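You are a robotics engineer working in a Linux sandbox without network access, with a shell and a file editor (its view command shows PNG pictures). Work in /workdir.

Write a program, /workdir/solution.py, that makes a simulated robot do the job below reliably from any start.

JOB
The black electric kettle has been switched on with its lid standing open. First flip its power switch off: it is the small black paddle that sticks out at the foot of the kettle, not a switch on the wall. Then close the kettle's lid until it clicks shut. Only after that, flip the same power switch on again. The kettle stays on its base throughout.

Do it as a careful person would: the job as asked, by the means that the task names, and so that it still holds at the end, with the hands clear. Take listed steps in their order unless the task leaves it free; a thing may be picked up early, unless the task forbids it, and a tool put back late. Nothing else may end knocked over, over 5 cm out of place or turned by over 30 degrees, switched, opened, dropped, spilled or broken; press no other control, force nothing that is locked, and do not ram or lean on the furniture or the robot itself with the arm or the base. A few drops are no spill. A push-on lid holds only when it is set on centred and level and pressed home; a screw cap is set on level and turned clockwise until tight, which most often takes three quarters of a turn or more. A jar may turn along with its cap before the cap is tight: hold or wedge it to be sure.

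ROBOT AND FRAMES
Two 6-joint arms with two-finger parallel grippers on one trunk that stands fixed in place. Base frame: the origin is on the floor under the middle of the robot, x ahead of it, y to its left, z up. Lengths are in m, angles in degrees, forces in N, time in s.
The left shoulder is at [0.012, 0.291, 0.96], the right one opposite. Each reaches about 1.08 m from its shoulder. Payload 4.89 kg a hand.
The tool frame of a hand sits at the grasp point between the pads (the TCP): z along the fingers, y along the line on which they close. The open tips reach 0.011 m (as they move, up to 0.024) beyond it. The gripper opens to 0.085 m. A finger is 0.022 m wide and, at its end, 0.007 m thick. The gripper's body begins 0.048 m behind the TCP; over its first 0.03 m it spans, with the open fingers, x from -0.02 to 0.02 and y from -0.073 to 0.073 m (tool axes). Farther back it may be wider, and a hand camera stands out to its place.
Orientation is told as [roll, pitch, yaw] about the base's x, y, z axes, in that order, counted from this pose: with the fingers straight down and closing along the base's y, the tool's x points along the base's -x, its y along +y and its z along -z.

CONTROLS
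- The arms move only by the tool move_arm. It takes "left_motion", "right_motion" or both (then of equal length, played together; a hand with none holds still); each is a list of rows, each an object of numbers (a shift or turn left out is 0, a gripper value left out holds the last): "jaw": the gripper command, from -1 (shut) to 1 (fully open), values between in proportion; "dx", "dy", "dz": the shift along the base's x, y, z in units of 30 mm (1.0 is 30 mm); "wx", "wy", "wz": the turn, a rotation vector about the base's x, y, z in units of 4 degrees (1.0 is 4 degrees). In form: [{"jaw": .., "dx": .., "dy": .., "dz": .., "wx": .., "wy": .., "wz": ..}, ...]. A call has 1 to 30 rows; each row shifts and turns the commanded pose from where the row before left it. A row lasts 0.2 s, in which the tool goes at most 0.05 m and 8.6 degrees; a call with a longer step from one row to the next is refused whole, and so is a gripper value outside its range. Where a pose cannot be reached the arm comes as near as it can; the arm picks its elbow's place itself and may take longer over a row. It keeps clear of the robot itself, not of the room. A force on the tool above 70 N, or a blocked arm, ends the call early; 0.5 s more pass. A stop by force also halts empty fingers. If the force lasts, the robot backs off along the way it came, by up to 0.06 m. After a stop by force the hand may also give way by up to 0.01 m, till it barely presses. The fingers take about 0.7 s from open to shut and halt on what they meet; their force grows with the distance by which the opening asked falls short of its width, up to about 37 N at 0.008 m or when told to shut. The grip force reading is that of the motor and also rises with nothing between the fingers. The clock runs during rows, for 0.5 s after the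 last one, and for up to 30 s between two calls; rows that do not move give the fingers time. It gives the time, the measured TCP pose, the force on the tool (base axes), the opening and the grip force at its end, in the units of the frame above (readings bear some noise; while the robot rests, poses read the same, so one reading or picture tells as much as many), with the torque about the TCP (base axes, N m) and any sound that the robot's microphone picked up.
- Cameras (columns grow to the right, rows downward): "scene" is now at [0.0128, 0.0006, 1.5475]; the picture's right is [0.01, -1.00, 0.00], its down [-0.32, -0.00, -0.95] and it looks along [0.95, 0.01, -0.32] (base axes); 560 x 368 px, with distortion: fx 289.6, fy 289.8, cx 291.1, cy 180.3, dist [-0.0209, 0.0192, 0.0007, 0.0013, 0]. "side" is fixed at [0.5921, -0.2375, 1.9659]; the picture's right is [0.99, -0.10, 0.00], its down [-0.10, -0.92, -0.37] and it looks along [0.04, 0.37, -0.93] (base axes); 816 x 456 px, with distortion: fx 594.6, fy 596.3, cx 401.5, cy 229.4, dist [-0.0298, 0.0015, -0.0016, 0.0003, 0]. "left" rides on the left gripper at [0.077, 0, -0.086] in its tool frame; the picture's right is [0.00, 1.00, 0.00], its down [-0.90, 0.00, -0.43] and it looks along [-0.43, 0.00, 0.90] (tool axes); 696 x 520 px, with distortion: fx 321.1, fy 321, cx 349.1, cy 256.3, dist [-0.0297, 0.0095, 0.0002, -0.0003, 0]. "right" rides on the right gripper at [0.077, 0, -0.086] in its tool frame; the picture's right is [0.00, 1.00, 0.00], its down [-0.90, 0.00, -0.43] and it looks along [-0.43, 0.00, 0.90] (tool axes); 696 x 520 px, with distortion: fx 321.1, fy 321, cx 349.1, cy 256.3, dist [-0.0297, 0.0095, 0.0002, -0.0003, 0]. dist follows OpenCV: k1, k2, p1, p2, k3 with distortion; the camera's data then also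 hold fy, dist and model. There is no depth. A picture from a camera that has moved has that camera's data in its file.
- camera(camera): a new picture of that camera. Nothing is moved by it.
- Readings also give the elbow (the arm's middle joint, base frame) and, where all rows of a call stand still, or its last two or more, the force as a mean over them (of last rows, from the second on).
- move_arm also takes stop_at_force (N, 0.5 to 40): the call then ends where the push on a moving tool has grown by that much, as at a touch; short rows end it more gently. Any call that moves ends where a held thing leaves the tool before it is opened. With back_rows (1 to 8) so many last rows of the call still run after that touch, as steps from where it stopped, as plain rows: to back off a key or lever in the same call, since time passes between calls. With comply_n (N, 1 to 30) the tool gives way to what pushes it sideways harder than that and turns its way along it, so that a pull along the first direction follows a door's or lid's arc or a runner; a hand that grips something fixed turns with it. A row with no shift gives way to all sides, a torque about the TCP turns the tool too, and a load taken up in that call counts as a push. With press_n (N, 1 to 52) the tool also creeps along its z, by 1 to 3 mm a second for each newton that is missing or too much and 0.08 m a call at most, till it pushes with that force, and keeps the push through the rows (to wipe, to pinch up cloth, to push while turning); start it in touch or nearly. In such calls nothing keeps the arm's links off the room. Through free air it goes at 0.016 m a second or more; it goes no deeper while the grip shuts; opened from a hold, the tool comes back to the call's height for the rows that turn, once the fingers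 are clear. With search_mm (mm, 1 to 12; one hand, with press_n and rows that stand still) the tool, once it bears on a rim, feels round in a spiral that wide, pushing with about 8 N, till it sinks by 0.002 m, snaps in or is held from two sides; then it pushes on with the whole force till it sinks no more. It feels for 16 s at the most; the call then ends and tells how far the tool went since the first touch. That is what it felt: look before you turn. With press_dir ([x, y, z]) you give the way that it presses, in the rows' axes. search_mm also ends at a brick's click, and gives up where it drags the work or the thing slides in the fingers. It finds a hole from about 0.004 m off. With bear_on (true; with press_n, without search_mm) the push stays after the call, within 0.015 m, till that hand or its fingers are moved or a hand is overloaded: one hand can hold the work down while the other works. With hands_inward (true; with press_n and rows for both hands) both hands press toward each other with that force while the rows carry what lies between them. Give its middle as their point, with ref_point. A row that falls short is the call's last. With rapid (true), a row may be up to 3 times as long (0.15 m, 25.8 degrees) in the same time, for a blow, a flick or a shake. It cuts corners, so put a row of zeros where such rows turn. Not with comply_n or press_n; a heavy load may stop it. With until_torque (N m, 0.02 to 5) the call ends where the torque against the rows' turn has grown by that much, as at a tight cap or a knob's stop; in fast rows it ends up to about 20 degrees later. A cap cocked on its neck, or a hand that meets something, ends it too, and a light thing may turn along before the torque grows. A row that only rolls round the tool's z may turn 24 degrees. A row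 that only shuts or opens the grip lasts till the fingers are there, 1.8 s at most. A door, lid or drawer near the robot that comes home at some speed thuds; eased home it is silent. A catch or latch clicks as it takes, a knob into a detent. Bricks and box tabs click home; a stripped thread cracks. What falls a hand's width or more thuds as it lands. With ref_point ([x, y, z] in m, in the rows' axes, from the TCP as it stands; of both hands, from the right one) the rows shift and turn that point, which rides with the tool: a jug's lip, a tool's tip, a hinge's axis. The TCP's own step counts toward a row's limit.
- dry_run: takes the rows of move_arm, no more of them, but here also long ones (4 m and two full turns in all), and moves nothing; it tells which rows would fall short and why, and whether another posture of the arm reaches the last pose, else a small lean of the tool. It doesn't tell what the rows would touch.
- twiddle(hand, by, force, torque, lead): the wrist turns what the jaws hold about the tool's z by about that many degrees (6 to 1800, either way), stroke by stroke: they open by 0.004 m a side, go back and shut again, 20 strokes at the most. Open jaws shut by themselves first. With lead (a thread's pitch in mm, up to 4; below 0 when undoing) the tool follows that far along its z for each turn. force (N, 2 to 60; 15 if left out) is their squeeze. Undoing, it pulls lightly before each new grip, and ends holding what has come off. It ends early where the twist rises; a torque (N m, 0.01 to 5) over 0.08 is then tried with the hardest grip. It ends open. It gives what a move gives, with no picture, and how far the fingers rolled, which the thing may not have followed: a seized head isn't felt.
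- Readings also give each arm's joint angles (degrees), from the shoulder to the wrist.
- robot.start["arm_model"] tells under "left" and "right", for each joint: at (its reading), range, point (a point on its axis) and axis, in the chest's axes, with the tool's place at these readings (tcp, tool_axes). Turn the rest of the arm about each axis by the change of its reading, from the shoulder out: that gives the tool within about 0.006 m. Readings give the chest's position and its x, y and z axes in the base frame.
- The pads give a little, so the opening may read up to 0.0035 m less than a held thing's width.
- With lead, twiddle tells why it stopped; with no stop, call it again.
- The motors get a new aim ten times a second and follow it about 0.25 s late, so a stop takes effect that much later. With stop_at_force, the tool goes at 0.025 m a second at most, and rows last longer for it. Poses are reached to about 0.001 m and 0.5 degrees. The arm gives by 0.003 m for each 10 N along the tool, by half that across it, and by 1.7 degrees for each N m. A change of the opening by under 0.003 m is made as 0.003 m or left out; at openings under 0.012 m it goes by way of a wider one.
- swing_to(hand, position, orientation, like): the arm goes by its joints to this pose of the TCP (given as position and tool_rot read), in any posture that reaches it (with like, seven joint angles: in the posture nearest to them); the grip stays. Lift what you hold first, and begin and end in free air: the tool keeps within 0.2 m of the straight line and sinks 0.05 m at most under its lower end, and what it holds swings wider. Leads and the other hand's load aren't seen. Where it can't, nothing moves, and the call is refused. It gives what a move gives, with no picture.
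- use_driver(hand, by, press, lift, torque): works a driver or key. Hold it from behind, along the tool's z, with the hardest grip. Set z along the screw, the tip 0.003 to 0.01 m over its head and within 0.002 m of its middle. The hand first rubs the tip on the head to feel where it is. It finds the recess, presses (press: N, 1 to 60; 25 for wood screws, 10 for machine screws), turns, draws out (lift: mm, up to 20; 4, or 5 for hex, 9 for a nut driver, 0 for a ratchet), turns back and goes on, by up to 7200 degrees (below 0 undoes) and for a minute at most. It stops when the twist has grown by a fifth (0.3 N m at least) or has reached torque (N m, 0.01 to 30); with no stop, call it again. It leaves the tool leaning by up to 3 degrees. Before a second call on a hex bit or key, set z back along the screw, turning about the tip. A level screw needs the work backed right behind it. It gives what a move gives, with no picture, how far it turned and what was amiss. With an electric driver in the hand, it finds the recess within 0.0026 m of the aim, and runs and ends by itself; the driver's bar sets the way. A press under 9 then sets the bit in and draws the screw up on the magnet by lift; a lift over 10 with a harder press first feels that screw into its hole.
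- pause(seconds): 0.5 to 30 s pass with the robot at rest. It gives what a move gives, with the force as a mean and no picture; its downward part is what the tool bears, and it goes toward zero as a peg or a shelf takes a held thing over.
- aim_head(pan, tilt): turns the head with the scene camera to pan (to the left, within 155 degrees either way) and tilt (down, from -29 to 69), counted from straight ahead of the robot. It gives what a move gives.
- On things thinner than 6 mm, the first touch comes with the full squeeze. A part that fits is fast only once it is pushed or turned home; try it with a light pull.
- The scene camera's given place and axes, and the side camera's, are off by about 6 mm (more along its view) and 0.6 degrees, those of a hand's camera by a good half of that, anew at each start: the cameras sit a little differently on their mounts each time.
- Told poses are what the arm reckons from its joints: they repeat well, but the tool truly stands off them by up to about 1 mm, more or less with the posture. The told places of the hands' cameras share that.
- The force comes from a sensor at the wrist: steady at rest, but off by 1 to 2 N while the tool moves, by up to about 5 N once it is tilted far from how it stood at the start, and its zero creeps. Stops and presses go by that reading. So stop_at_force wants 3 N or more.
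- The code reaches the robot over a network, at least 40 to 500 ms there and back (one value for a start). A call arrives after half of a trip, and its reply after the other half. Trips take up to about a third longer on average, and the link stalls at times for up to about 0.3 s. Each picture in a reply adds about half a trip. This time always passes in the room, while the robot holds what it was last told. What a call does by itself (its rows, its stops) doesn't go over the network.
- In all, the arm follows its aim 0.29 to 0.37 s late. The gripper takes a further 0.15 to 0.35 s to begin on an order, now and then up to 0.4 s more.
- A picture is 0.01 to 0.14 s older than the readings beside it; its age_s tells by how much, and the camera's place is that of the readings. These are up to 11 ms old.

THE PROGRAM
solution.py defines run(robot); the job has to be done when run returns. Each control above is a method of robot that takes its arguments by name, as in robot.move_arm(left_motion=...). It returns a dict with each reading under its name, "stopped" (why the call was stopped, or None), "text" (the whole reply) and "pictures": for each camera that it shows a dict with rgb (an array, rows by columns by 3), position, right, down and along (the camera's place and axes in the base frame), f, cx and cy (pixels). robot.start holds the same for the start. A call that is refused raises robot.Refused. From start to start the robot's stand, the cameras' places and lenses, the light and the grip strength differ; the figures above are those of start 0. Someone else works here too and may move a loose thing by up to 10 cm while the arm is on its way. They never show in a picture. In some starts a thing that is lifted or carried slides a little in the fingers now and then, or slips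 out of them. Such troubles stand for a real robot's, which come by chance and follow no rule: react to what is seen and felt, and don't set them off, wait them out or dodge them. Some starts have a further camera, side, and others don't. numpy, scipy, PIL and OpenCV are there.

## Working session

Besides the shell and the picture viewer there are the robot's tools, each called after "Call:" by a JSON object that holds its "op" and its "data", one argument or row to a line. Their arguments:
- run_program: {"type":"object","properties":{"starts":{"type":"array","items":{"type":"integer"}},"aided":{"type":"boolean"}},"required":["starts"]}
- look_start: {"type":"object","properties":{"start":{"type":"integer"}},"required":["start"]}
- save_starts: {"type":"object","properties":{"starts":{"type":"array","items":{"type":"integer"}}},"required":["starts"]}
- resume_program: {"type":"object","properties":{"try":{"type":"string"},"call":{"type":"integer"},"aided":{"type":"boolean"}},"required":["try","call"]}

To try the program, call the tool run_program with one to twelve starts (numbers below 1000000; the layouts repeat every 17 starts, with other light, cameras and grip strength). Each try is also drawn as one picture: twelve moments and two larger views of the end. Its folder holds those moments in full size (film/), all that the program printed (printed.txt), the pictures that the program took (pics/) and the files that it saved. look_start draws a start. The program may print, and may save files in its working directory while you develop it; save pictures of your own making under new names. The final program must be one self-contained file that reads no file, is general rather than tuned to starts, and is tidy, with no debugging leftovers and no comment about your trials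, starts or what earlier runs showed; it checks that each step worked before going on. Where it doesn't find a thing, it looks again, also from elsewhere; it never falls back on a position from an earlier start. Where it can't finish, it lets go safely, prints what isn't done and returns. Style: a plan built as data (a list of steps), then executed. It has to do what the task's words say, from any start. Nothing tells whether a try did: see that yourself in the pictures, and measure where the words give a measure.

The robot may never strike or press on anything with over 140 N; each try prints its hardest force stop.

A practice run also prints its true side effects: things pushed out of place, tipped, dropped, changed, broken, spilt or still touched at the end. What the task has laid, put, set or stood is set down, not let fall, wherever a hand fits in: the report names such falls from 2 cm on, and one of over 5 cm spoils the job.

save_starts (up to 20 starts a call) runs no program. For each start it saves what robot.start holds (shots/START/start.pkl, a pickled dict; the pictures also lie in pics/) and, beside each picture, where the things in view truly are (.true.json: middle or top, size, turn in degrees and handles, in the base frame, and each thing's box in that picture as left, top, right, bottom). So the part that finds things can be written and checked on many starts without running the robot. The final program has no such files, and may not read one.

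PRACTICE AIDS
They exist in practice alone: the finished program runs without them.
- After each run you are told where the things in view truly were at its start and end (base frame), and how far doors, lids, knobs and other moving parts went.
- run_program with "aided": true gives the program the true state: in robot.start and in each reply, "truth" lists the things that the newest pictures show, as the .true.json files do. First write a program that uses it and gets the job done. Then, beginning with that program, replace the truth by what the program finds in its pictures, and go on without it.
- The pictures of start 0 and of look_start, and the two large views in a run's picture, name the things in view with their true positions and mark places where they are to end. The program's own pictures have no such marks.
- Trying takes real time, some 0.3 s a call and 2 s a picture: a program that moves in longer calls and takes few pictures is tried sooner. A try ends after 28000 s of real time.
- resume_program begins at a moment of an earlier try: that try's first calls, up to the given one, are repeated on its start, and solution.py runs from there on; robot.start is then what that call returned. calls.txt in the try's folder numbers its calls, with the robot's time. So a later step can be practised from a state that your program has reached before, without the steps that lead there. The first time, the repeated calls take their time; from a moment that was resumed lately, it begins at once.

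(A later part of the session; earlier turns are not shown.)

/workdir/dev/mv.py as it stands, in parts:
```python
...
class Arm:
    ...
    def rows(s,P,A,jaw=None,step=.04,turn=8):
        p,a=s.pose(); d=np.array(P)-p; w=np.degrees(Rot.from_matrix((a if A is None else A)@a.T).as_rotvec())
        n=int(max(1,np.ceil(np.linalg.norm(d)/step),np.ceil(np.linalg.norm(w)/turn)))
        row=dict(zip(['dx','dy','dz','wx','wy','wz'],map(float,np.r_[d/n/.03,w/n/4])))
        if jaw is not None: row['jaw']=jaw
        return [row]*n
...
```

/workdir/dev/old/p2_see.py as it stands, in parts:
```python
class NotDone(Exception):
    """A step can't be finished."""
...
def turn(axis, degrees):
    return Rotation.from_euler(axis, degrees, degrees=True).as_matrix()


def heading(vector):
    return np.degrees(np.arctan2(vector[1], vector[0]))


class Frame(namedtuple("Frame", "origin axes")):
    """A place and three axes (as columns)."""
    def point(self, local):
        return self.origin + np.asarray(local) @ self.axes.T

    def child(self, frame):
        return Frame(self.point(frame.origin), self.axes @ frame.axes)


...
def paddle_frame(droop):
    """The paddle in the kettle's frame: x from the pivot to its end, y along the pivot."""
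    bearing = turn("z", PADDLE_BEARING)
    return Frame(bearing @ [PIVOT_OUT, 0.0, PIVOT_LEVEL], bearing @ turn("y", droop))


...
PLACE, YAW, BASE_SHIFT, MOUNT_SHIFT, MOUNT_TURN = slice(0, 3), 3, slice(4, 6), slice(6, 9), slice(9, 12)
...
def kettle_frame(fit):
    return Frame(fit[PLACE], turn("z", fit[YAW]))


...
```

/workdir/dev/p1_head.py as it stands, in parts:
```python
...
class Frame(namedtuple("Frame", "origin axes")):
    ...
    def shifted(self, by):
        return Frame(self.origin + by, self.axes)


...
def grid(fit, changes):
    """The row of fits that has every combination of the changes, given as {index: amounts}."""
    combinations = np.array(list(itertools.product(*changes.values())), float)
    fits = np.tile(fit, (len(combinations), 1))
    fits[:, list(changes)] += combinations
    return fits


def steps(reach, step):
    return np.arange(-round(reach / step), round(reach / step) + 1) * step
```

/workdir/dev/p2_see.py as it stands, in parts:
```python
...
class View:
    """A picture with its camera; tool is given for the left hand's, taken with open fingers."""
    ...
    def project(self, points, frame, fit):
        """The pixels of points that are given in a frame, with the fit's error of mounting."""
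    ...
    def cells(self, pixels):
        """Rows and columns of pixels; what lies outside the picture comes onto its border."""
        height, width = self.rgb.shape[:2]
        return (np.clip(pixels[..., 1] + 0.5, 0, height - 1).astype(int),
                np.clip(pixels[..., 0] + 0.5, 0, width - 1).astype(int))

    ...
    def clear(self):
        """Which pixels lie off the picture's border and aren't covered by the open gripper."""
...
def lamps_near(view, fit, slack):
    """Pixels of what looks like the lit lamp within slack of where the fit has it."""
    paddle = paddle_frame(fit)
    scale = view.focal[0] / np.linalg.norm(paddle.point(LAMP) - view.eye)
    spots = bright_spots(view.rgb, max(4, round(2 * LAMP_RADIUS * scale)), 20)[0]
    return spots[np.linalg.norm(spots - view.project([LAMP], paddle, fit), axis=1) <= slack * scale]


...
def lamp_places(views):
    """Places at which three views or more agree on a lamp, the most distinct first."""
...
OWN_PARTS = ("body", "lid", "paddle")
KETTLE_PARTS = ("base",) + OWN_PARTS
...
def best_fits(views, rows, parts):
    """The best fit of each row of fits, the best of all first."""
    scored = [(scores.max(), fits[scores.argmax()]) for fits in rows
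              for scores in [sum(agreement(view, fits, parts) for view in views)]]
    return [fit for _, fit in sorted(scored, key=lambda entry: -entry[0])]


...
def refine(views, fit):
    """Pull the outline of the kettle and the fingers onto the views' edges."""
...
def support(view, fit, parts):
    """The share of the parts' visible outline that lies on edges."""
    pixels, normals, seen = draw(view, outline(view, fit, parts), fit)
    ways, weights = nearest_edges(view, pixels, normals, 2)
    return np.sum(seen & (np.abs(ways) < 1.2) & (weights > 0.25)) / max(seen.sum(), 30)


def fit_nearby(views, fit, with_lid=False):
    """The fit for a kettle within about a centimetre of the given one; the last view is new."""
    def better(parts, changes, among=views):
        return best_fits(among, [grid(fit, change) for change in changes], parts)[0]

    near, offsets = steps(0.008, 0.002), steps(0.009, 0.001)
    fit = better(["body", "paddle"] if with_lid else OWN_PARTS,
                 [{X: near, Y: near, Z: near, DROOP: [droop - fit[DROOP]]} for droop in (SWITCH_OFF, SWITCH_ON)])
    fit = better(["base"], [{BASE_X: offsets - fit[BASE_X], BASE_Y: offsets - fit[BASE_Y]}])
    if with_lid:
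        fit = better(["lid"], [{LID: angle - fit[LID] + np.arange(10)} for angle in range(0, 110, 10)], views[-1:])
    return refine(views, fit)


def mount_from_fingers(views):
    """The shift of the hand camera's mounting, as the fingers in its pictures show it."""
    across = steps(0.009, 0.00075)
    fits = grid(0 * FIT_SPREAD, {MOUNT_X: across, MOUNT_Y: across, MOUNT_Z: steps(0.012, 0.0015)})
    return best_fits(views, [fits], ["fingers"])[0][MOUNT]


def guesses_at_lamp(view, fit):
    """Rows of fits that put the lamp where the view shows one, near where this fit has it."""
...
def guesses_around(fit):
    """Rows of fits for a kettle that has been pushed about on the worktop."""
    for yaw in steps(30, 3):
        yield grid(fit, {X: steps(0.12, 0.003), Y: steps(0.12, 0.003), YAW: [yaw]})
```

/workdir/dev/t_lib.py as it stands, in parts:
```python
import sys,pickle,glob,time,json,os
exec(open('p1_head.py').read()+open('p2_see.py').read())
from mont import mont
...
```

```bash
cd /workdir/dev && python - <<'EOF'
s=open('p2_see.py').read()
a=s.index('def fit_nearby'); b=s.index('def mount_from_fingers')
s=s[:a]+'''def fit_nearby(views, fit):
    """The fit for a kettle within about a centimetre of the given one; the last view is new."""
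    def better(parts, *rows):
        return best_fits(views, [grid(fit, changes) for changes in rows], parts)[0]

    near, offsets, new = steps(0.008, 0.002), steps(0.009, 0.001), views[-1]
    fit = better(OWN_PARTS, *({X: near, Y: near, Z: near, DROOP: [droop - fit[DROOP]]}
                              for droop in (SWITCH_OFF, SWITCH_ON)))
    fit = better(["base"], {BASE_X: offsets - fit[BASE_X], BASE_Y: offsets - fit[BASE_Y]})
    if new.clear[new.cells(new.project([HINGE], kettle_frame(fit), fit))].all():
        fit = better(["lid"], *({LID: angle - fit[LID] + np.arange(10)} for angle in range(0, 110, 10)))
    return refine(views, fit)


'''+s[b:]
open('p2_see.py','w').write(s)
EOF
cat > p3_act.py <<'EOF'
# ------------------------------------------------------------------------------------------- hands

OPEN, NARROW, SHUT = 1.0, 0.15, -1.0      # jaw commands; NARROW straddles the paddle and the knob
ROW_SHIFT, ROW_TURN, MOST_ROWS = 0.048, 8.4, 30
SHOULDER, REACH = np.array([0.012, 0.291, 0.96]), 1.08


def hand_axes(azimuth, dip):
    """The fingers point towards the azimuth and dip below the level; the camera is underneath."""
    return turn(UP, azimuth) @ turn(LEFT, dip - 90) @ np.diag([-1.0, 1.0, -1.0])


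def difference(start, end):
    twist = Rotation.from_matrix(end.axes @ start.axes.T).as_rotvec(degrees=True)
    return end.origin - start.origin, twist


def rows_for(shift, twist, row_shift=ROW_SHIFT):
    count = int(max(np.linalg.norm(shift) / row_shift, np.linalg.norm(twist) / ROW_TURN)) + 1
    amounts = np.r_[shift / 0.03, twist / 4] / count
    return [dict(zip(("dx", "dy", "dz", "wx", "wy", "wz"), amounts.tolist()))] * count


class Hand:
    def __init__(self, robot, side):
        self.robot, self.side = robot, side
        self.reply = robot.start
        self.clicks = 0

    def reading(self, name):
        return np.array(self.reply[f"{self.side}_{name}"])

    @property
    def pose(self):
        turned = Rotation.from_euler("xyz", self.reading("tool_rot"), degrees=True).as_matrix()
        return Frame(self.reading("position"), turned @ hand_axes(0, 90))

    def play(self, rows, **options):
        """Run the rows; gives the reason if they were stopped."""
        for first in range(0, len(rows), MOST_ROWS):
            motion = {f"{self.side}_motion": rows[first:first + MOST_ROWS]}
            self.reply = self.robot.move_arm(**motion, **options)
            self.clicks += any(text.startswith("heard") and "click" in text
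                               for text in self.reply["text"].splitlines())
            if self.reply["stopped"]:
                break
        return self.reply["stopped"]

    def rows_along(self, poses, jaw):
        return [dict(row, jaw=jaw) for start, end in zip([self.pose] + poses, poses)
                for row in rows_for(*difference(start, end))]

    def go(self, poses, jaw=OPEN, **options):
        """Go through the poses and come to rest at the last."""
        stopped = self.play(self.rows_along(poses, jaw) + [{}], **options)
        if stopped:
            raise NotDone(f"the {self.side} hand was stopped: {stopped}")
        shift, twist = difference(self.pose, poses[-1])
        if np.linalg.norm(shift) > 0.006 or np.linalg.norm(twist) > 3:
            raise NotDone(f"the {self.side} hand didn't get there")

    def rise(self, height, row_shift=ROW_SHIFT, **options):
        """Move the commanded pose straight up, or down for a height below zero."""
        return self.play(rows_for(height * UP, np.zeros(3), row_shift) + [{}, {}], **options)


# ------------------------------------------------------------------------------------------- poses

def viewpoint(target, azimuth):
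    """The pose in which the hand's camera has a whole kettle around the target in its picture."""
    axes = hand_axes(azimuth, 45)
    return Frame(target - axes @ (0.36 * CAMERA_LOOK + CAMERA_PLACE), axes)


def pinch_pose(fit, standoff=0.0):
    """The pads on either side of the paddle's plate, clear of the base and of the worktop."""
    axes = hand_axes(180, 69)
    return paddle_frame(fit).child(Frame(0.044 * AHEAD - (0.010 + standoff) * axes[:, 2], axes))


def lid_pose(fit, angle):
    """The fingertips on either side of the knob of a lid that stands at about this angle."""
    axes = hand_axes(0, np.interp(angle, [10, 100], [50, 28]))
    tips = HINGE + turn(LEFT, -angle) @ (0.078 * AHEAD)
    return kettle_frame(fit).child(Frame(tips - 0.02 * axes[:, 2], axes))


# ----------------------------------------------------------------------------------------- the job

LEAST_SUPPORT, LEAST_PADDLE_SUPPORT = 0.63, 0.55


class Job:
    """What is known about the kettle, and where the work stands."""

    def __init__(self, robot):
        self.robot = robot
        self.left, self.right = Hand(robot, "left"), Hand(robot, "right")
        self.fit, self.views = None, []   # no views: the kettle has to be looked for
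        self.way_out = []                 # the poses by which the left hand gets clear
        self.latched = False
        self.heated = 0.0                 # for so many seconds the water has been heated

    def picture(self):
        return View(self.robot.camera(camera="left")["pictures"]["left"], self.left.pose)

    def accept(self, views, fit):
        """Take the fit if the last view bears it out."""
        view = views[-1]
        if (support(view, fit, KETTLE_PARTS) < LEAST_SUPPORT
                or support(view, fit, ["paddle"]) < LEAST_PADDLE_SUPPORT):
            return False
        view.angles = fit[ANGLES]
        self.fit, self.views = fit, views[-2:]
        return True

    def measure(self):
        views = self.views + [self.picture()]
        if not self.accept(views, fit_nearby(views, self.fit)):
            raise NotDone("the picture doesn't show the kettle where it was")

    def switch_position(self):
        """How the switch stood in the last picture, by both its paddle and its lamp."""
        drooping = self.fit[DROOP] > (SWITCH_ON + SWITCH_OFF) / 2
        if drooping != (len(lamps_near(self.views[-1], self.fit, 0.008)) > 0):
            raise NotDone("the paddle and its lamp don't agree")
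        return SWITCH_ON if drooping else SWITCH_OFF

    def way_round(self, bearing):
        """Viewpoints that lead round the kettle, till the hand points along this bearing of it."""
        azimuth = heading(self.left.pose.axes[:, 2])
        sweep = (self.fit[YAW] + bearing - azimuth + 180) % 360 - 180
        azimuths = np.linspace(azimuth, azimuth + sweep, int(abs(sweep) / 45) + 2)[1:]
        return [viewpoint(self.fit[PLACE] + 0.165 * UP, azimuth) for azimuth in azimuths]

    def withdraw(self):
        """Let go, and go back the way that the hand came in."""
        way, self.way_out = self.way_out, []
        if way:
            self.left.play([{"jaw": NARROW}] + self.left.rows_along(way, OPEN) + [{}])


# ------------------------------------------------------------------------------------------- steps

SURVEY = [((0.45, 0.22, 1.25), -15), ((0.44, 0.08, 1.23), -30), ((0.42, 0.34, 1.25), 20)]
WORKTOP_LEVELS = (0.6, 1.05)
RIGHT_HAND_ASIDE = np.array([0.30, -0.42, 1.33])
PRESS_STEP, MOST_PRESS, LID_DOWN = 0.002, 48.0, 6.0

# With its lid shut, a kettle trips its own switch as it boils. If it has been heated for longer
# than is safe, it rests before it is switched on, for so many seconds for each second too much.
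SAFE_HEATING, BOILED, REST_PER_SECOND = 15.0, 24.0, 75.0


def surveys(job):
    """Sets of pictures of the room: those of the start, then with more from other places."""
    views = {name: View(picture) for name, picture in job.robot.start["pictures"].items()}
    yield list(views.values())
    for place, azimuth in SURVEY:
        job.left.go([Frame(np.array(place), hand_axes(azimuth, 55))])
        job.robot.aim_head(pan=azimuth, tilt=30)
        views[place] = job.picture()
        views["scene"] = View(job.robot.camera(camera="scene")["pictures"]["scene"])
        yield list(views.values())


def leads(job):
    """Rough fits: where the kettle was last seen, or else where the cameras agree on its lamp."""
    if job.fit is not None:
        yield job.fit.copy()
        return
    for views in surveys(job):
        places = [place for place in lamp_places(views) if np.linalg.norm(place - SHOULDER) < REACH
                  and WORKTOP_LEVELS[0] < place[2] < WORKTOP_LEVELS[1]]
        if places:
            fit = 0 * FIT_SPREAD
            fit[ANGLES] = LID_OPEN, SWITCH_ON
            fit[PLACE] = places[0] - paddle_frame(fit).point(LAMP)
            yield fit


def find_kettle(job):
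    pictures = []
    for lead in leads(job):
        lamp = paddle_frame(lead).point(LAMP)
        for aside in (0, -25):
            job.left.go([viewpoint(lamp + 0.16 * UP, heading(lamp - SHOULDER) + aside)])
            view = job.picture()
            pictures.append(view)
            lead[MOUNT] = mount_from_fingers(pictures)
            searches = [guesses_at_lamp(view, lead)] + [guesses_around(lead)] * (job.fit is not None)
            for guesses in searches:
                for guess in best_fits([view], guesses, OWN_PARTS)[:3]:
                    if job.accept([view], fit_nearby([view], guess)):
                        return


def check_found(job):
    if not job.views:
        raise NotDone("no picture shows the kettle")


def flip_switch(job, position):
    """Pinch the paddle by its sides and turn it about its pivot."""
    left, way = job.left, job.way_round(PADDLE_BEARING - 180)
    job.way_out = way[-1:]
    left.go(way + [pinch_pose(job.fit, standoff=0.06)])
    job.measure()
    swing = position - job.switch_position()
    if swing:
        job.way_out.insert(0, left.pose)
        left.go([pinch_pose(job.fit)], NARROW, stop_at_force=5)
        left.play([{"jaw": SHUT}])
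        if abs(left.reading("width") - PLATE_WIDTH) > 0.005:
            raise NotDone("the fingers missed the paddle")
        swung = grid(job.fit, {DROOP: [swing / 2, swing]})
        left.go([pinch_pose(fit) for fit in swung], SHUT, stop_at_force=15)
    job.withdraw()


def switch_off(job):
    flip_switch(job, SWITCH_OFF)


def switch_on(job):
    rest = (min(job.heated, BOILED) - SAFE_HEATING) * REST_PER_SECOND
    while rest > 0.5:
        job.robot.pause(seconds=min(rest, 30.0))
        rest -= 30.0
    flip_switch(job, SWITCH_ON)


def check_switch(job, position):
    job.measure()
    if job.switch_position() != position:
        raise NotDone("the switch is still the other way")


def make_room(job):
    job.right.go([Frame(RIGHT_HAND_ASIDE, hand_axes(0, 90))])


def press_lid(hand, clicks):
    """Feel for the lid, press it down step by step till it has clicked, and lift off again."""
    unloaded, pressed = hand.reading("force")[2], 0.0
    try:
        if not hand.rise(-0.04, PRESS_STEP, stop_at_force=4):
            raise NotDone("the fingers found no lid to press")
        while hand.clicks == clicks:
            if hand.reading("force")[2] - unloaded > MOST_PRESS or pressed > 0.04:
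                raise NotDone("the lid doesn't click shut")
            hand.rise(-PRESS_STEP)
            pressed += PRESS_STEP
    finally:
        hand.rise(pressed + 0.025)


def close_lid(job):
    """Tip the lid over along its arc, then press it home."""
    left = job.left
    left.go(job.way_round(0))
    job.measure()
    if job.latched and job.fit[LID] < LID_DOWN:
        return
    job.latched, clicks = False, left.clicks
    sweep = [lid_pose(job.fit, angle) for angle in np.linspace(max(job.fit[LID], 45) + 28, 25, 18)]
    behind = sweep[0].shifted(-0.06 * kettle_frame(job.fit).axes[:, 0])
    job.way_out = [left.pose]
    left.go([behind], NARROW)
    job.way_out.insert(0, behind)
    left.go(sweep, NARROW, stop_at_force=6)
    press_lid(left, clicks)
    job.latched = True
    job.withdraw()


def check_lid(job):
    job.measure()
    if job.fit[LID] > LID_DOWN:
        raise NotDone("the lid still stands open")


# ---------------------------------------------------------------------------------------- the plan

Step = namedtuple("Step", "name action check")
FIND = Step("find the kettle", find_kettle, check_found)
PLAN = [
    FIND,
    Step("switch the kettle off", switch_off, partial(check_switch, position=SWITCH_OFF)),
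    Step("take the right hand aside", make_room, lambda job: None),
    Step("close the lid", close_lid, check_lid),
    Step("switch the kettle on again", switch_on, partial(check_switch, position=SWITCH_ON)),
]
ATTEMPTS = 3


def carry_out(job, step):
    """Do a step and check it; after trouble get clear, look for the kettle anew and try again."""
    for _ in range(ATTEMPTS):
        try:
            for part in [step] if job.views or step is FIND else [FIND, step]:
                part.action(job)
                part.check(job)
            return True
        except (NotDone, job.robot.Refused) as trouble:
            print(f"Trying to {step.name}: {trouble}.")
            job.withdraw()
            job.views = []
    return False


def run(robot):
    job = Job(robot)
    for number, step in enumerate(PLAN):
        if not carry_out(job, step):
            print("Not done: " + "; ".join(step.name for step in PLAN[number:]) + ".")
            return
    print("Done: the kettle was switched off, its lid clicked shut, and it is switched on again.")
EOF
```

```text
(no output)
```

```bash
cd /workdir/dev && wc -l p1_head.py p2_see.py p3_act.py && tail -5 p3_act.py && grep -n "heated" p3_act.py && sed -n '/^def fit_nearby/,$p' p2_see.py
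```

```text
  112 p1_head.py
  354 p2_see.py
  318 p3_act.py
  784 total
    for number, step in enumerate(PLAN):
        if not carry_out(job, step):
            print("Not done: " + "; ".join(step.name for step in PLAN[number:]) + ".")
            return
    print("Done: the kettle was switched off, its lid clicked shut, and it is switched on again.")
102:        self.heated = 0.0                 # for so many seconds the water has been heated
150:# With its lid shut, a kettle trips its own switch as it boils. If it has been heated for longer
226:    rest = (min(job.heated, BOILED) - SAFE_HEATING) * REST_PER_SECOND
def fit_nearby(views, fit):
    """The fit for a kettle within about a centimetre of the given one; the last view is new."""
    def better(parts, *rows):
        return best_fits(views, [grid(fit, changes) for changes in rows], parts)[0]

    near, offsets, new = steps(0.008, 0.002), steps(0.009, 0.001), views[-1]
    fit = better(OWN_PARTS, *({X: near, Y: near, Z: near, DROOP: [droop - fit[DROOP]]}
                              for droop in (SWITCH_OFF, SWITCH_ON)))
    fit = better(["base"], {BASE_X: offsets - fit[BASE_X], BASE_Y: offsets - fit[BASE_Y]})
    if new.clear[new.cells(new.project([HINGE], kettle_frame(fit), fit))].all():
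        fit = better(["lid"], *({LID: angle - fit[LID] + np.arange(10)} for angle in range(0, 110, 10)))
    return refine(views, fit)


def mount_from_fingers(views):
    """The shift of the hand camera's mounting, as the fingers in its pictures show it."""
    across = steps(0.009, 0.00075)
    fits = grid(0 * FIT_SPREAD, {MOUNT_X: across, MOUNT_Y: across, MOUNT_Z: steps(0.012, 0.0015)})
    return best_fits(views, [fits], ["fingers"])[0][MOUNT]


def guesses_at_lamp(view, fit):
    """Rows of fits that put the lamp where the view shows one, near where this fit has it."""
    eye = view.eye + fit[MOUNT_SHIFT] @ view.axes
    distances = np.linalg.norm(paddle_frame(fit).point(LAMP) - eye) + steps(0.11, 0.005)
    for pixel in lamps_near(view, fit, 0.14)[:3]:
        ray = view.rays(pixel)[0]
        for yaw in heading(-ray) - PADDLE_BEARING + steps(90, 15):
            fits = grid(fit, {YAW: yaw - fit[YAW] + steps(7.5, 1.5), DROOP: [SWITCH_ON - fit[DROOP]],
                              X: 0 * distances})
            lamps = eye + np.resize(distances, len(fits))[:, None] * ray
            fits[:, PLACE] += lamps - paddle_frame(fits).point(LAMP)
            yield fits


def guesses_around(fit):
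    """Rows of fits for a kettle that has been pushed about on the worktop."""
    for yaw in steps(30, 3):
        yield grid(fit, {X: steps(0.12, 0.003), Y: steps(0.12, 0.003), YAW: [yaw]})
```

```bash
cd /workdir; ls; ls dev; cat dev/p1_head.py
```

```text
dev
pics
runs
shots
solution.py
start0
cal.pkl
ex1.py
ex10.py
ex2.py
ex3.py
ex4.py
ex5.py
ex6.py
ex7.py
ex8.py
ex9.py
exlib.py
geo.py
kin.py
mont.py
mv.py
old
p1_head.py
p2_see.py
p3_act.py
t_cal.py
t_cal2.py
t_d.py
t_false.py
t_first.py
t_lamp.py
t_lib.py
t_m.py
t_over.py
t_places.py
t_seq.py
t_v1.py
t_v2.py
t_v3.py
t_v4.py
"""Switch the kettle off, click its lid shut, and switch it on again.

The kettle is found by the lamp on its paddle and measured by fitting a model of its outline to
pictures of the left hand's camera. The left hand pinches the paddle and turns it about its pivot;
it tips the lid over with the fingertips and presses it home. Lengths are in m, angles in degrees.
"""
import itertools
from collections import namedtuple
from functools import cached_property, partial

import cv2
import numpy as np
from scipy.spatial.transform import Rotation

AHEAD, LEFT, UP = np.eye(3)

# The kettle's shape. Its frame has the origin on its axis at the worktop's level and x towards
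# the spout. Rims are given as height and radius.
BASE_FOOT, BASE_TOP = (0.0027, 0.0948), (0.0227, 0.088)
BODY_FOOT, BODY_TOP, COLLAR_TOP = (0.033, 0.0795), (0.2085, 0.0594), (0.2128, 0.0594)
HANDLE_OUT, HANDLE_LEVELS, HANDLE_RADIUS = 0.1263, (0.08, 0.18), 0.0113
HINGE = np.array([-0.0645, 0.0, 0.215])
LID_MIDDLE, LID_RADIUS, LID_LENGTH = 0.061, 0.059, 0.1042
KNOB_TOP, KNOB_RADIUS = np.array([0.0745, 0.0, 0.0275]), 0.010   # in the lid's frame
LID_OPEN, LID_SHUT = 82.0, 0.0
PADDLE_BEARING, PIVOT_OUT, PIVOT_LEVEL = 120.0, 0.0745, 0.039
PLATE_SPAN, PLATE_WIDTH, PLATE_THICKNESS, STEM_WIDTH = (0.0258, 0.0542), 0.0263, 0.003, 0.0112
LAMP, LAMP_RADIUS = np.array([0.0365, 0.0, 0.003]), 0.003        # in the paddle's frame
SWITCH_ON, SWITCH_OFF = 14.0, 0.0                                # the paddle's droop

# The fully open gripper, in its tool frame.
PAD_HALF_WIDTH, PAD_FACE, PAD_TIP = 0.011, 0.0426, 0.012
PAD_SIDE, PAD_SPAN = (0.0442, 0.0494), (-0.0258, 0.0086)
CAMERA_PLACE, CAMERA_LOOK = np.array([0.077, 0.0, -0.086]), np.array([-0.43, 0.0, 0.903])


class NotDone(Exception):
    """A step can't be finished."""


# ---------------------------------------------------------------------------------------- geometry

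def unit(vectors):
    return vectors / np.linalg.norm(vectors, axis=-1, keepdims=True)


def turn(axis, degrees):
    """The rotation matrix about an axis, for one angle or for a row of them."""
    return Rotation.from_rotvec(np.multiply.outer(np.radians(degrees), axis)).as_matrix()


def heading(vector):
    return np.degrees(np.arctan2(vector[1], vector[0]))


class Frame(namedtuple("Frame", "origin axes")):
    """A place and three axes (as columns), or a row of such."""

    def point(self, local):
        return self.origin + self.axes @ local

    def local(self, point):
        return (point - self.origin) @ self.axes

    def child(self, frame):
        return Frame(self.point(frame.origin), self.axes @ frame.axes)

    def shifted(self, by):
        return Frame(self.origin + by, self.axes)


# A fit is a vector: the kettle's place and yaw, the lid's angle, the paddle's droop, how far the
# base lies off the kettle's axis, and the error of the hand camera's mounting (a shift in m and a
# turn in radians, in the camera's axes). Most functions also take a row of fits.
X, Y, Z, YAW, LID, DROOP, BASE_X, BASE_Y, MOUNT_X, MOUNT_Y, MOUNT_Z = range(11)
PLACE, ANGLES, BASE_SHIFT = slice(0, 3), slice(4, 6), slice(6, 8)
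MOUNT, MOUNT_SHIFT, MOUNT_TURN = slice(8, 14), slice(8, 11), slice(11, 14)
FIT_SPREAD = np.array([0.01] * 3 + [5.0, 4.0, 4.0] + [0.003] * 2 + [0.003] * 3 + [0.005] * 3)


def kettle_frame(fit):
    return Frame(fit[..., PLACE], turn(UP, fit[..., YAW]))


def base_frame(fit):
    return kettle_frame(fit).shifted(fit[..., BASE_SHIFT] @ [AHEAD, LEFT])


def lid_frame(fit):
    """x from the hinge to the lid's front edge, z out of its top."""
    return kettle_frame(fit).child(Frame(HINGE, turn(LEFT, -fit[..., LID])))


def paddle_frame(fit):
    """x from the pivot to the paddle's end, y along the pivot."""
    bearing = turn(UP, PADDLE_BEARING)
    pivot = bearing @ [PIVOT_OUT, 0.0, PIVOT_LEVEL]
    return kettle_frame(fit).child(Frame(pivot, bearing @ turn(LEFT, fit[..., DROOP])))


def grid(fit, changes):
    """The row of fits that has every combination of the changes, given as {index: amounts}."""
    combinations = np.array(list(itertools.product(*changes.values())), float)
    fits = np.tile(fit, (len(combinations), 1))
    fits[:, list(changes)] += combinations
    return fits


def steps(reach, step):
    return np.arange(-round(reach / step), round(reach / step) + 1) * step
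```

```bash
cd /workdir; cat dev/p2_see.py
```

```text
# ---------------------------------------------------------------------------------------- pictures

EDGE_BINS, FAINT_EDGE = 8, 0.05


class View:
    """A picture with its camera; tool is given for the left hand's, taken with open fingers."""

    def __init__(self, picture, tool=None):
        self.rgb = np.asarray(picture["rgb"], np.float32)
        self.eye = np.asarray(picture["position"], float)
        self.axes = np.array([picture["right"], picture["down"], picture["along"]], float)
        self.focal = np.array([picture["f"], picture.get("fy", picture["f"])], np.float32)
        self.centre = np.array([picture["cx"], picture["cy"]], np.float32)
        self.lens = np.asarray(picture.get("dist", np.zeros(5)), np.float32)
        self.tool = tool
        self.angles = None      # of the lid and the paddle, once they are measured

    def as_seen(self, fit):
        """The fit with the lid and the paddle as they stood in this picture."""
        fit = fit.copy()
        if self.angles is not None:
            fit[..., ANGLES] = self.angles
        return fit

    def project(self, points, frame, fit):
        """The pixels of points that are given in a frame, with the fit's error of mounting."""
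        mount = Rotation.from_rotvec(fit[..., MOUNT_TURN]).as_matrix()
        origin = (frame.origin - self.eye) @ self.axes.T - fit[..., MOUNT_SHIFT]
        axes, origin = (mount @ self.axes @ frame.axes, mount @ origin[..., None])
        x, y, depth = np.moveaxis(np.float32(axes) @ np.float32(points).T + np.float32(origin), -2, 0)
        depth = np.maximum(depth, 0.01)
        x, y = x / depth, y / depth
        k1, k2, p1, p2, k3 = self.lens
        r2 = np.minimum(x * x + y * y, 4.0)
        stretch = 1 + r2 * (k1 + r2 * (k2 + r2 * k3)) + 2 * p1 * y + 2 * p2 * x
        (fx, fy), (cx, cy) = self.focal, self.centre
        return np.stack([(x * stretch + p2 * r2) * fx + cx, (y * stretch + p1 * r2) * fy + cy], -1)

    def rays(self, pixels):
        plain = (np.reshape(pixels, (-1, 1, 2)) - self.centre) / self.focal
        plain = cv2.undistortPoints(plain, np.eye(3), self.lens).reshape(-1, 2)
        return unit(np.c_[plain, np.ones(len(plain))] @ self.axes)

    def cells(self, pixels):
        """Rows and columns of pixels; what lies outside the picture comes onto its border."""
        height, width = self.rgb.shape[:2]
        return (np.clip(pixels[..., 1] + 0.5, 0, height - 1).astype(int),
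                np.clip(pixels[..., 0] + 0.5, 0, width - 1).astype(int))

    @cached_property
    def shade(self):
        return cv2.GaussianBlur(np.log(self.rgb + 15.0), (0, 0), 0.9)

    @cached_property
    def edge_maps(self):
        """For each direction, how much more of an edge there is at a pixel than round about."""
        gx, gy = (cv2.Sobel(self.shade, cv2.CV_32F, *d, scale=1 / 8) for d in ((1, 0), (0, 1)))
        xx, yy, xy = (cv2.transform(p, np.ones((1, 3))) for p in (gx * gx, gy * gy, gx * gy))
        scale = 1 / (xx + yy + FAINT_EDGE ** 2)
        maps = []
        for angle in np.arange(EDGE_BINS) * np.pi / EDGE_BINS:
            c, s = float(np.cos(angle)), float(np.sin(angle))
            edge = (c * c * xx + s * s * yy + 2 * c * s * xy) * scale
            edge = edge * edge * edge
            maps.append(cv2.GaussianBlur(edge, (0, 0), 1.5) - cv2.blur(edge, (21, 21)))
        return np.array(maps)

    @cached_property
    def clear(self):
        """Which pixels lie off the picture's border and aren't covered by the open gripper."""
        boxes = [[(-0.02, 0.02), (-0.073, 0.073), (-0.07, -0.046)]]
        for side in (-1, 1):
            boxes += [[(-0.013, 0.013), (side * 0.040, side * 0.057), (-0.03, 0.014)],
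                      [(-0.018, 0.018), (side * 0.039, side * 0.080), (-0.055, -0.02)]]
        clear = np.zeros(self.rgb.shape[:2], np.uint8)
        clear[4:-4, 4:-4] = 1
        for box in boxes:
            pixels = self.project(list(itertools.product(*box)), self.tool, 0 * FIT_SPREAD)
            cv2.fillConvexPoly(clear, cv2.convexHull(pixels.astype(np.int32)), 0)
        return clear > 0


# ---------------------------------------------------------------------------------------- the lamp

def bright_spots(rgb, radius, count):
    """Pixels and contrasts of the most distinct lone bright dots that have a blue glow."""
    size = 2 * radius + 1
    light = cv2.GaussianBlur(rgb[..., 1] + rgb[..., 2], (0, 0), radius / 6) / 2
    ring = cv2.circle(np.zeros((size, size), np.uint8), (radius, radius), radius, 1)
    around = cv2.dilate(light, ring)
    contrast = (light - around) / (around + 25)
    blue = rgb[..., 2] - rgb[..., 0]
    glow = cv2.GaussianBlur(blue, (0, 0), 0.6 * radius) - cv2.blur(blue, (4 * size + 1,) * 2)
    peak = contrast == cv2.dilate(contrast, np.ones((size, size), np.uint8))
    rows, columns = np.nonzero(peak & (contrast > 0.3) & (glow > 1.0))
    best = np.argsort(-contrast[rows, columns])[:count]
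    return np.c_[columns, rows][best].astype(float), contrast[rows, columns][best]


def lamps_near(view, fit, slack):
    """Pixels of what looks like the lit lamp within slack of where the fit has it."""
    paddle = paddle_frame(fit)
    scale = view.focal[0] / np.linalg.norm(paddle.point(LAMP) - view.eye)
    spots = bright_spots(view.rgb, max(4, round(2 * LAMP_RADIUS * scale)), 20)[0]
    return spots[np.linalg.norm(spots - view.project([LAMP], paddle, fit), axis=1) <= slack * scale]


def meeting_point(eyes, rays):
    across = np.eye(3) - rays[:, :, None] * rays[:, None, :]
    return np.linalg.lstsq(across.sum(0), np.einsum("nij,nj->i", across, eyes), rcond=None)[0]


def lamp_places(views):
    """Places at which three views or more agree on a lamp, the most distinct first."""
    spots = [bright_spots(view.rgb, 4, 8) for view in views]
    seen = [(view.eye, view.rays(pixels), contrasts)
            for view, (pixels, contrasts) in zip(views, spots) if len(pixels)]
    found = {}
    for (eye_a, rays_a, _), (eye_b, rays_b, _) in itertools.combinations(seen, 2):
        for pair in itertools.product(rays_a, rays_b):
            point = meeting_point(np.array([eye_a, eye_b]), np.array(pair))
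            agreeing = []
            for number, (eye, rays, _) in enumerate(seen):
                alignment = rays @ unit(point - eye)
                if alignment.max() > np.cos(np.radians(2.5)):
                    agreeing.append((number, int(alignment.argmax())))
            if len(agreeing) >= 3:
                found[tuple(agreeing)] = sum(seen[n][2][k] for n, k in agreeing)
    return [meeting_point(np.array([seen[n][0] for n, _ in agreeing]),
                          np.array([seen[n][1][k] for n, k in agreeing]))
            for agreeing in sorted(found, key=found.get, reverse=True)]


# ------------------------------------------------------------------------------------- the outline

# A curve is an array of pairs: a point on an expected edge, and a point a little farther along it.
# An outline gives such a curve for each part, in that part's frame.
OWN_PARTS = ("body", "lid", "paddle")
KETTLE_PARTS = ("base",) + OWN_PARTS


def line(start, end, count):
    start, end = np.asarray(start, float), np.asarray(end, float)
    points = start + (np.arange(count)[:, None] + 0.5) / count * (end - start)
    return np.stack([points, points + 0.001 * unit(end - start)], 1)


def arc(centre, radius, first, last, count):
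    """Part of a circle about z."""
    angles = np.radians(np.linspace(first, last, count)[:, None] + [0.0, 0.5])
    return centre + radius * np.stack([np.cos(angles), np.sin(angles), 0 * angles], -1)


def near_rim(rim, eye, count=24):
    level, radius = rim
    return arc(UP * level, radius, heading(eye) - 75, heading(eye) + 75, count)


def upright_sides(axis, foot, top, eye, count):
    """The two lines along which an upright tube or cone ends, seen from the eye."""
    to_eye = (eye - axis) * [1, 1, 0]
    for side in (-1, 1):
        ends = []
        for level, radius in (foot, top):
            grazing = np.degrees(np.arccos(min(radius / np.linalg.norm(to_eye), 0.9)))
            ends.append(axis + UP * level + radius * turn(UP, side * grazing) @ unit(to_eye))
        yield line(*ends, count)


def beside_handle(curve, eye):
    """The part of a curve on the body that the handle doesn't hide."""
    to_handle, to_points = (-AHEAD * HANDLE_OUT - eye)[:2], (curve[:, 0] - eye)[:, :2]
    aside = np.abs(unit(to_points) @ [to_handle[1], -to_handle[0]])
    return curve[(aside > HANDLE_RADIUS + 0.002) | (to_points @ to_handle < to_handle @ to_handle)]


def body_curves(eye):
    for curve in (near_rim(BODY_FOOT, eye), *upright_sides(0 * UP, BODY_FOOT, BODY_TOP, eye, 24)):
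        yield beside_handle(curve, eye)
    yield from (near_rim(BODY_TOP, eye, 16), near_rim(COLLAR_TOP, eye, 16))
    handle = [(level, HANDLE_RADIUS) for level in HANDLE_LEVELS]
    yield from upright_sides(-AHEAD * HANDLE_OUT, *handle, eye, 18)


def box_sides(span, width, eye, counts):
    """The edges of a piece of the paddle at which it ends, seen from the eye; counts by axis."""
    bounds = np.c_[span, [-width / 2, width / 2], [-PLATE_THICKNESS / 2, PLATE_THICKNESS / 2]]
    facing = np.array([eye < bounds[0], eye > bounds[1]])
    for (along, count), i, j in itertools.product(enumerate(counts), (0, 1), (0, 1)):
        a, b = (along + 1) % 3, (along + 2) % 3
        if facing[i, a] != facing[j, b]:
            ends = bounds.copy()
            ends[:, a], ends[:, b] = bounds[i, a], bounds[j, b]
            yield line(*ends, count)


def paddle_curves(eye):
    yield from box_sides(PLATE_SPAN, PLATE_WIDTH, eye, (8, 8))
    yield from box_sides((0.005, PLATE_SPAN[0]), STEM_WIDTH, eye, (6,))


def lid_curves():
    cut = np.arccos((LID_LENGTH - LID_MIDDLE) / LID_RADIUS)
    chord = LID_RADIUS * np.sin(cut)
    yield arc(AHEAD * LID_MIDDLE, LID_RADIUS, np.degrees(cut), 360 - np.degrees(cut), 48)
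    yield line([LID_LENGTH, -chord, 0.0], [LID_LENGTH, chord, 0.0], 12)
    yield arc(KNOB_TOP, KNOB_RADIUS, 0, 330, 12)


def finger_curves():
    (root, tip), x = PAD_SPAN, PAD_HALF_WIDTH
    for side in (-1, 1):
        face, inner, outer = side * np.array([PAD_FACE, *PAD_SIDE])
        corners = [[x, inner, tip], [x, outer, tip], [x, outer, root], [x, inner, root]]
        yield from map(line, corners, corners[1:] + corners[:1], (5, 10, 5, 10))
        yield line([-0.8 * x, face, PAD_TIP], [0.8 * x, face, PAD_TIP], 6)
        yield line([-x, face, root + 0.01], [-x, face, tip], 6)


def outline(view, fit, parts):
    """The edges of these parts as this view sees them."""
    fit = view.as_seen(fit)
    eye = kettle_frame(fit).local(view.eye)
    curves = {"base": (near_rim(rim, eye) for rim in (BASE_FOOT, BASE_TOP)), "body": body_curves(eye),
              "lid": lid_curves(), "paddle": paddle_curves(paddle_frame(fit).local(view.eye)),
              "fingers": finger_curves()}
    return {part: np.concatenate(list(curves[part])) for part in parts}


def pixels_of(view, curves, fit, end=0):
    """The pixels of an outline's points or, with end=1, of the points a little farther along."""
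    frames = {"base": base_frame, "body": kettle_frame, "lid": lid_frame, "paddle": paddle_frame,
              "fingers": lambda _: view.tool}
    return np.concatenate([view.project(curve[:, end], frames[part](view.as_seen(fit)), fit)
                           for part, curve in curves.items()], -2)


def draw(view, curves, fit):
    """The pixels of an outline, its normals there, and which of the pixels can be seen."""
    pixels = pixels_of(view, curves, fit)
    along = unit(pixels_of(view, curves, fit, end=1) - pixels + 1e-6)
    fingers = np.concatenate([[part == "fingers"] * len(curve) for part, curve in curves.items()])
    return pixels, along[:, ::-1] * [1, -1], view.clear[view.cells(pixels)] | fingers


# ----------------------------------------------------------------------------------------- fitting

def agreement(view, fits, parts):
    """How well the parts' outline lies on the view's edges, for each of a row of like fits."""
    curves = outline(view, fits.mean(0), parts)
    normals = draw(view, curves, fits.mean(0))[1]
    bins = np.round(np.arctan2(normals[:, 1], normals[:, 0]) / np.pi * EDGE_BINS).astype(int)
    cells = view.cells(pixels_of(view, curves, fits))
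    edges = view.edge_maps[(bins % EDGE_BINS, *cells)]
    return (edges if "fingers" in parts else edges * view.clear[cells]).sum(-1)


def best_fits(views, rows, parts):
    """The best fit of each row of fits, the best of all first."""
    scored = [(scores.max(), fits[scores.argmax()]) for fits in rows
              for scores in [sum(agreement(view, fits, parts) for view in views)]]
    return [fit for _, fit in sorted(scored, key=lambda entry: -entry[0])]


def nearest_edges(view, pixels, normals, reach):
    """The way from each pixel along its normal to the likeliest edge, and its weight (0 to 1)."""
    ways = steps(reach + 1, 0.5)
    profiles = 0
    for aside in (-1.5, 0, 1.5):
        starts = pixels + aside * normals[:, ::-1] * [1, -1]
        probes = (starts[:, None] + ways[:, None] * normals[:, None]).astype(np.float32)
        profiles = profiles + cv2.remap(view.shade, probes, None, cv2.INTER_LINEAR) / 3
    slope = np.linalg.norm(profiles[:, 2:] - profiles[:, :-2], axis=-1)
    before, here, after = slope[:, :-2], slope[:, 1:-1], slope[:, 2:]
    weights = here ** 2 / (here ** 2 + FAINT_EDGE ** 2) * ((here >= before) & (here > after))
    peaks = np.clip((after - before) / np.maximum(2 * here - before - after, 1e-6), -1, 1)
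    best = np.arange(len(pixels)), np.argmax(weights * np.exp(-(ways[2:-2] / reach) ** 2), axis=1)
    return (ways[2:-2] + 0.25 * peaks)[best], weights[best]


def edge_equations(view, fit, reach):
    """For each outline point: how it moves with the fit, the way to its edge, and its weight."""
    curves = outline(view, fit, KETTLE_PARTS + ("fingers",))
    pixels, normals, seen = draw(view, curves, fit)
    ways, weights = nearest_edges(view, pixels, normals, reach)
    nudges = FIT_SPREAD / 50
    nudged = pixels_of(view, curves, fit + np.diag(nudges))
    return np.einsum("kni,ni->nk", nudged - pixels, normals) / nudges, ways, weights * seen


def refine(views, fit):
    """Pull the outline of the kettle and the fingers onto the views' edges."""
    expected = np.r_[fit[:MOUNT_TURN.start], np.zeros(3)]
    for reach in (5, 3, 2):
        equations = [edge_equations(view, fit, reach) for view in views]
        slopes, ways, weights = map(np.concatenate, zip(*equations))
        change = 0 * fit
        for _ in range(5):
            weighted = slopes.T * weights / (1 + (3 * (ways - slopes @ change) / reach) ** 2) / 4
            change = np.linalg.solve(weighted @ slopes + np.diag(FIT_SPREAD ** -2.0),
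                                     weighted @ ways + (expected - fit) / FIT_SPREAD ** 2)
        fit = fit + change
    return fit


def support(view, fit, parts):
    """The share of the parts' visible outline that lies on edges."""
    pixels, normals, seen = draw(view, outline(view, fit, parts), fit)
    ways, weights = nearest_edges(view, pixels, normals, 2)
    return np.sum(seen & (np.abs(ways) < 1.2) & (weights > 0.25)) / max(seen.sum(), 30)


def fit_nearby(views, fit):
    """The fit for a kettle within about a centimetre of the given one; the last view is new."""
    def better(parts, *rows):
        return best_fits(views, [grid(fit, changes) for changes in rows], parts)[0]

    near, offsets, new = steps(0.008, 0.002), steps(0.009, 0.001), views[-1]
    fit = better(OWN_PARTS, *({X: near, Y: near, Z: near, DROOP: [droop - fit[DROOP]]}
                              for droop in (SWITCH_OFF, SWITCH_ON)))
    fit = better(["base"], {BASE_X: offsets - fit[BASE_X], BASE_Y: offsets - fit[BASE_Y]})
    if new.clear[new.cells(new.project([HINGE], kettle_frame(fit), fit))].all():
        fit = better(["lid"], *({LID: angle - fit[LID] + np.arange(10)} for angle in range(0, 110, 10)))
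    return refine(views, fit)


def mount_from_fingers(views):
    """The shift of the hand camera's mounting, as the fingers in its pictures show it."""
    across = steps(0.009, 0.00075)
    fits = grid(0 * FIT_SPREAD, {MOUNT_X: across, MOUNT_Y: across, MOUNT_Z: steps(0.012, 0.0015)})
    return best_fits(views, [fits], ["fingers"])[0][MOUNT]


def guesses_at_lamp(view, fit):
    """Rows of fits that put the lamp where the view shows one, near where this fit has it."""
    eye = view.eye + fit[MOUNT_SHIFT] @ view.axes
    distances = np.linalg.norm(paddle_frame(fit).point(LAMP) - eye) + steps(0.11, 0.005)
    for pixel in lamps_near(view, fit, 0.14)[:3]:
        ray = view.rays(pixel)[0]
        for yaw in heading(-ray) - PADDLE_BEARING + steps(90, 15):
            fits = grid(fit, {YAW: yaw - fit[YAW] + steps(7.5, 1.5), DROOP: [SWITCH_ON - fit[DROOP]],
                              X: 0 * distances})
            lamps = eye + np.resize(distances, len(fits))[:, None] * ray
            fits[:, PLACE] += lamps - paddle_frame(fits).point(LAMP)
            yield fits


def guesses_around(fit):
    """Rows of fits for a kettle that has been pushed about on the worktop."""
    for yaw in steps(30, 3):
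        yield grid(fit, {X: steps(0.12, 0.003), Y: steps(0.12, 0.003), YAW: [yaw]})
```

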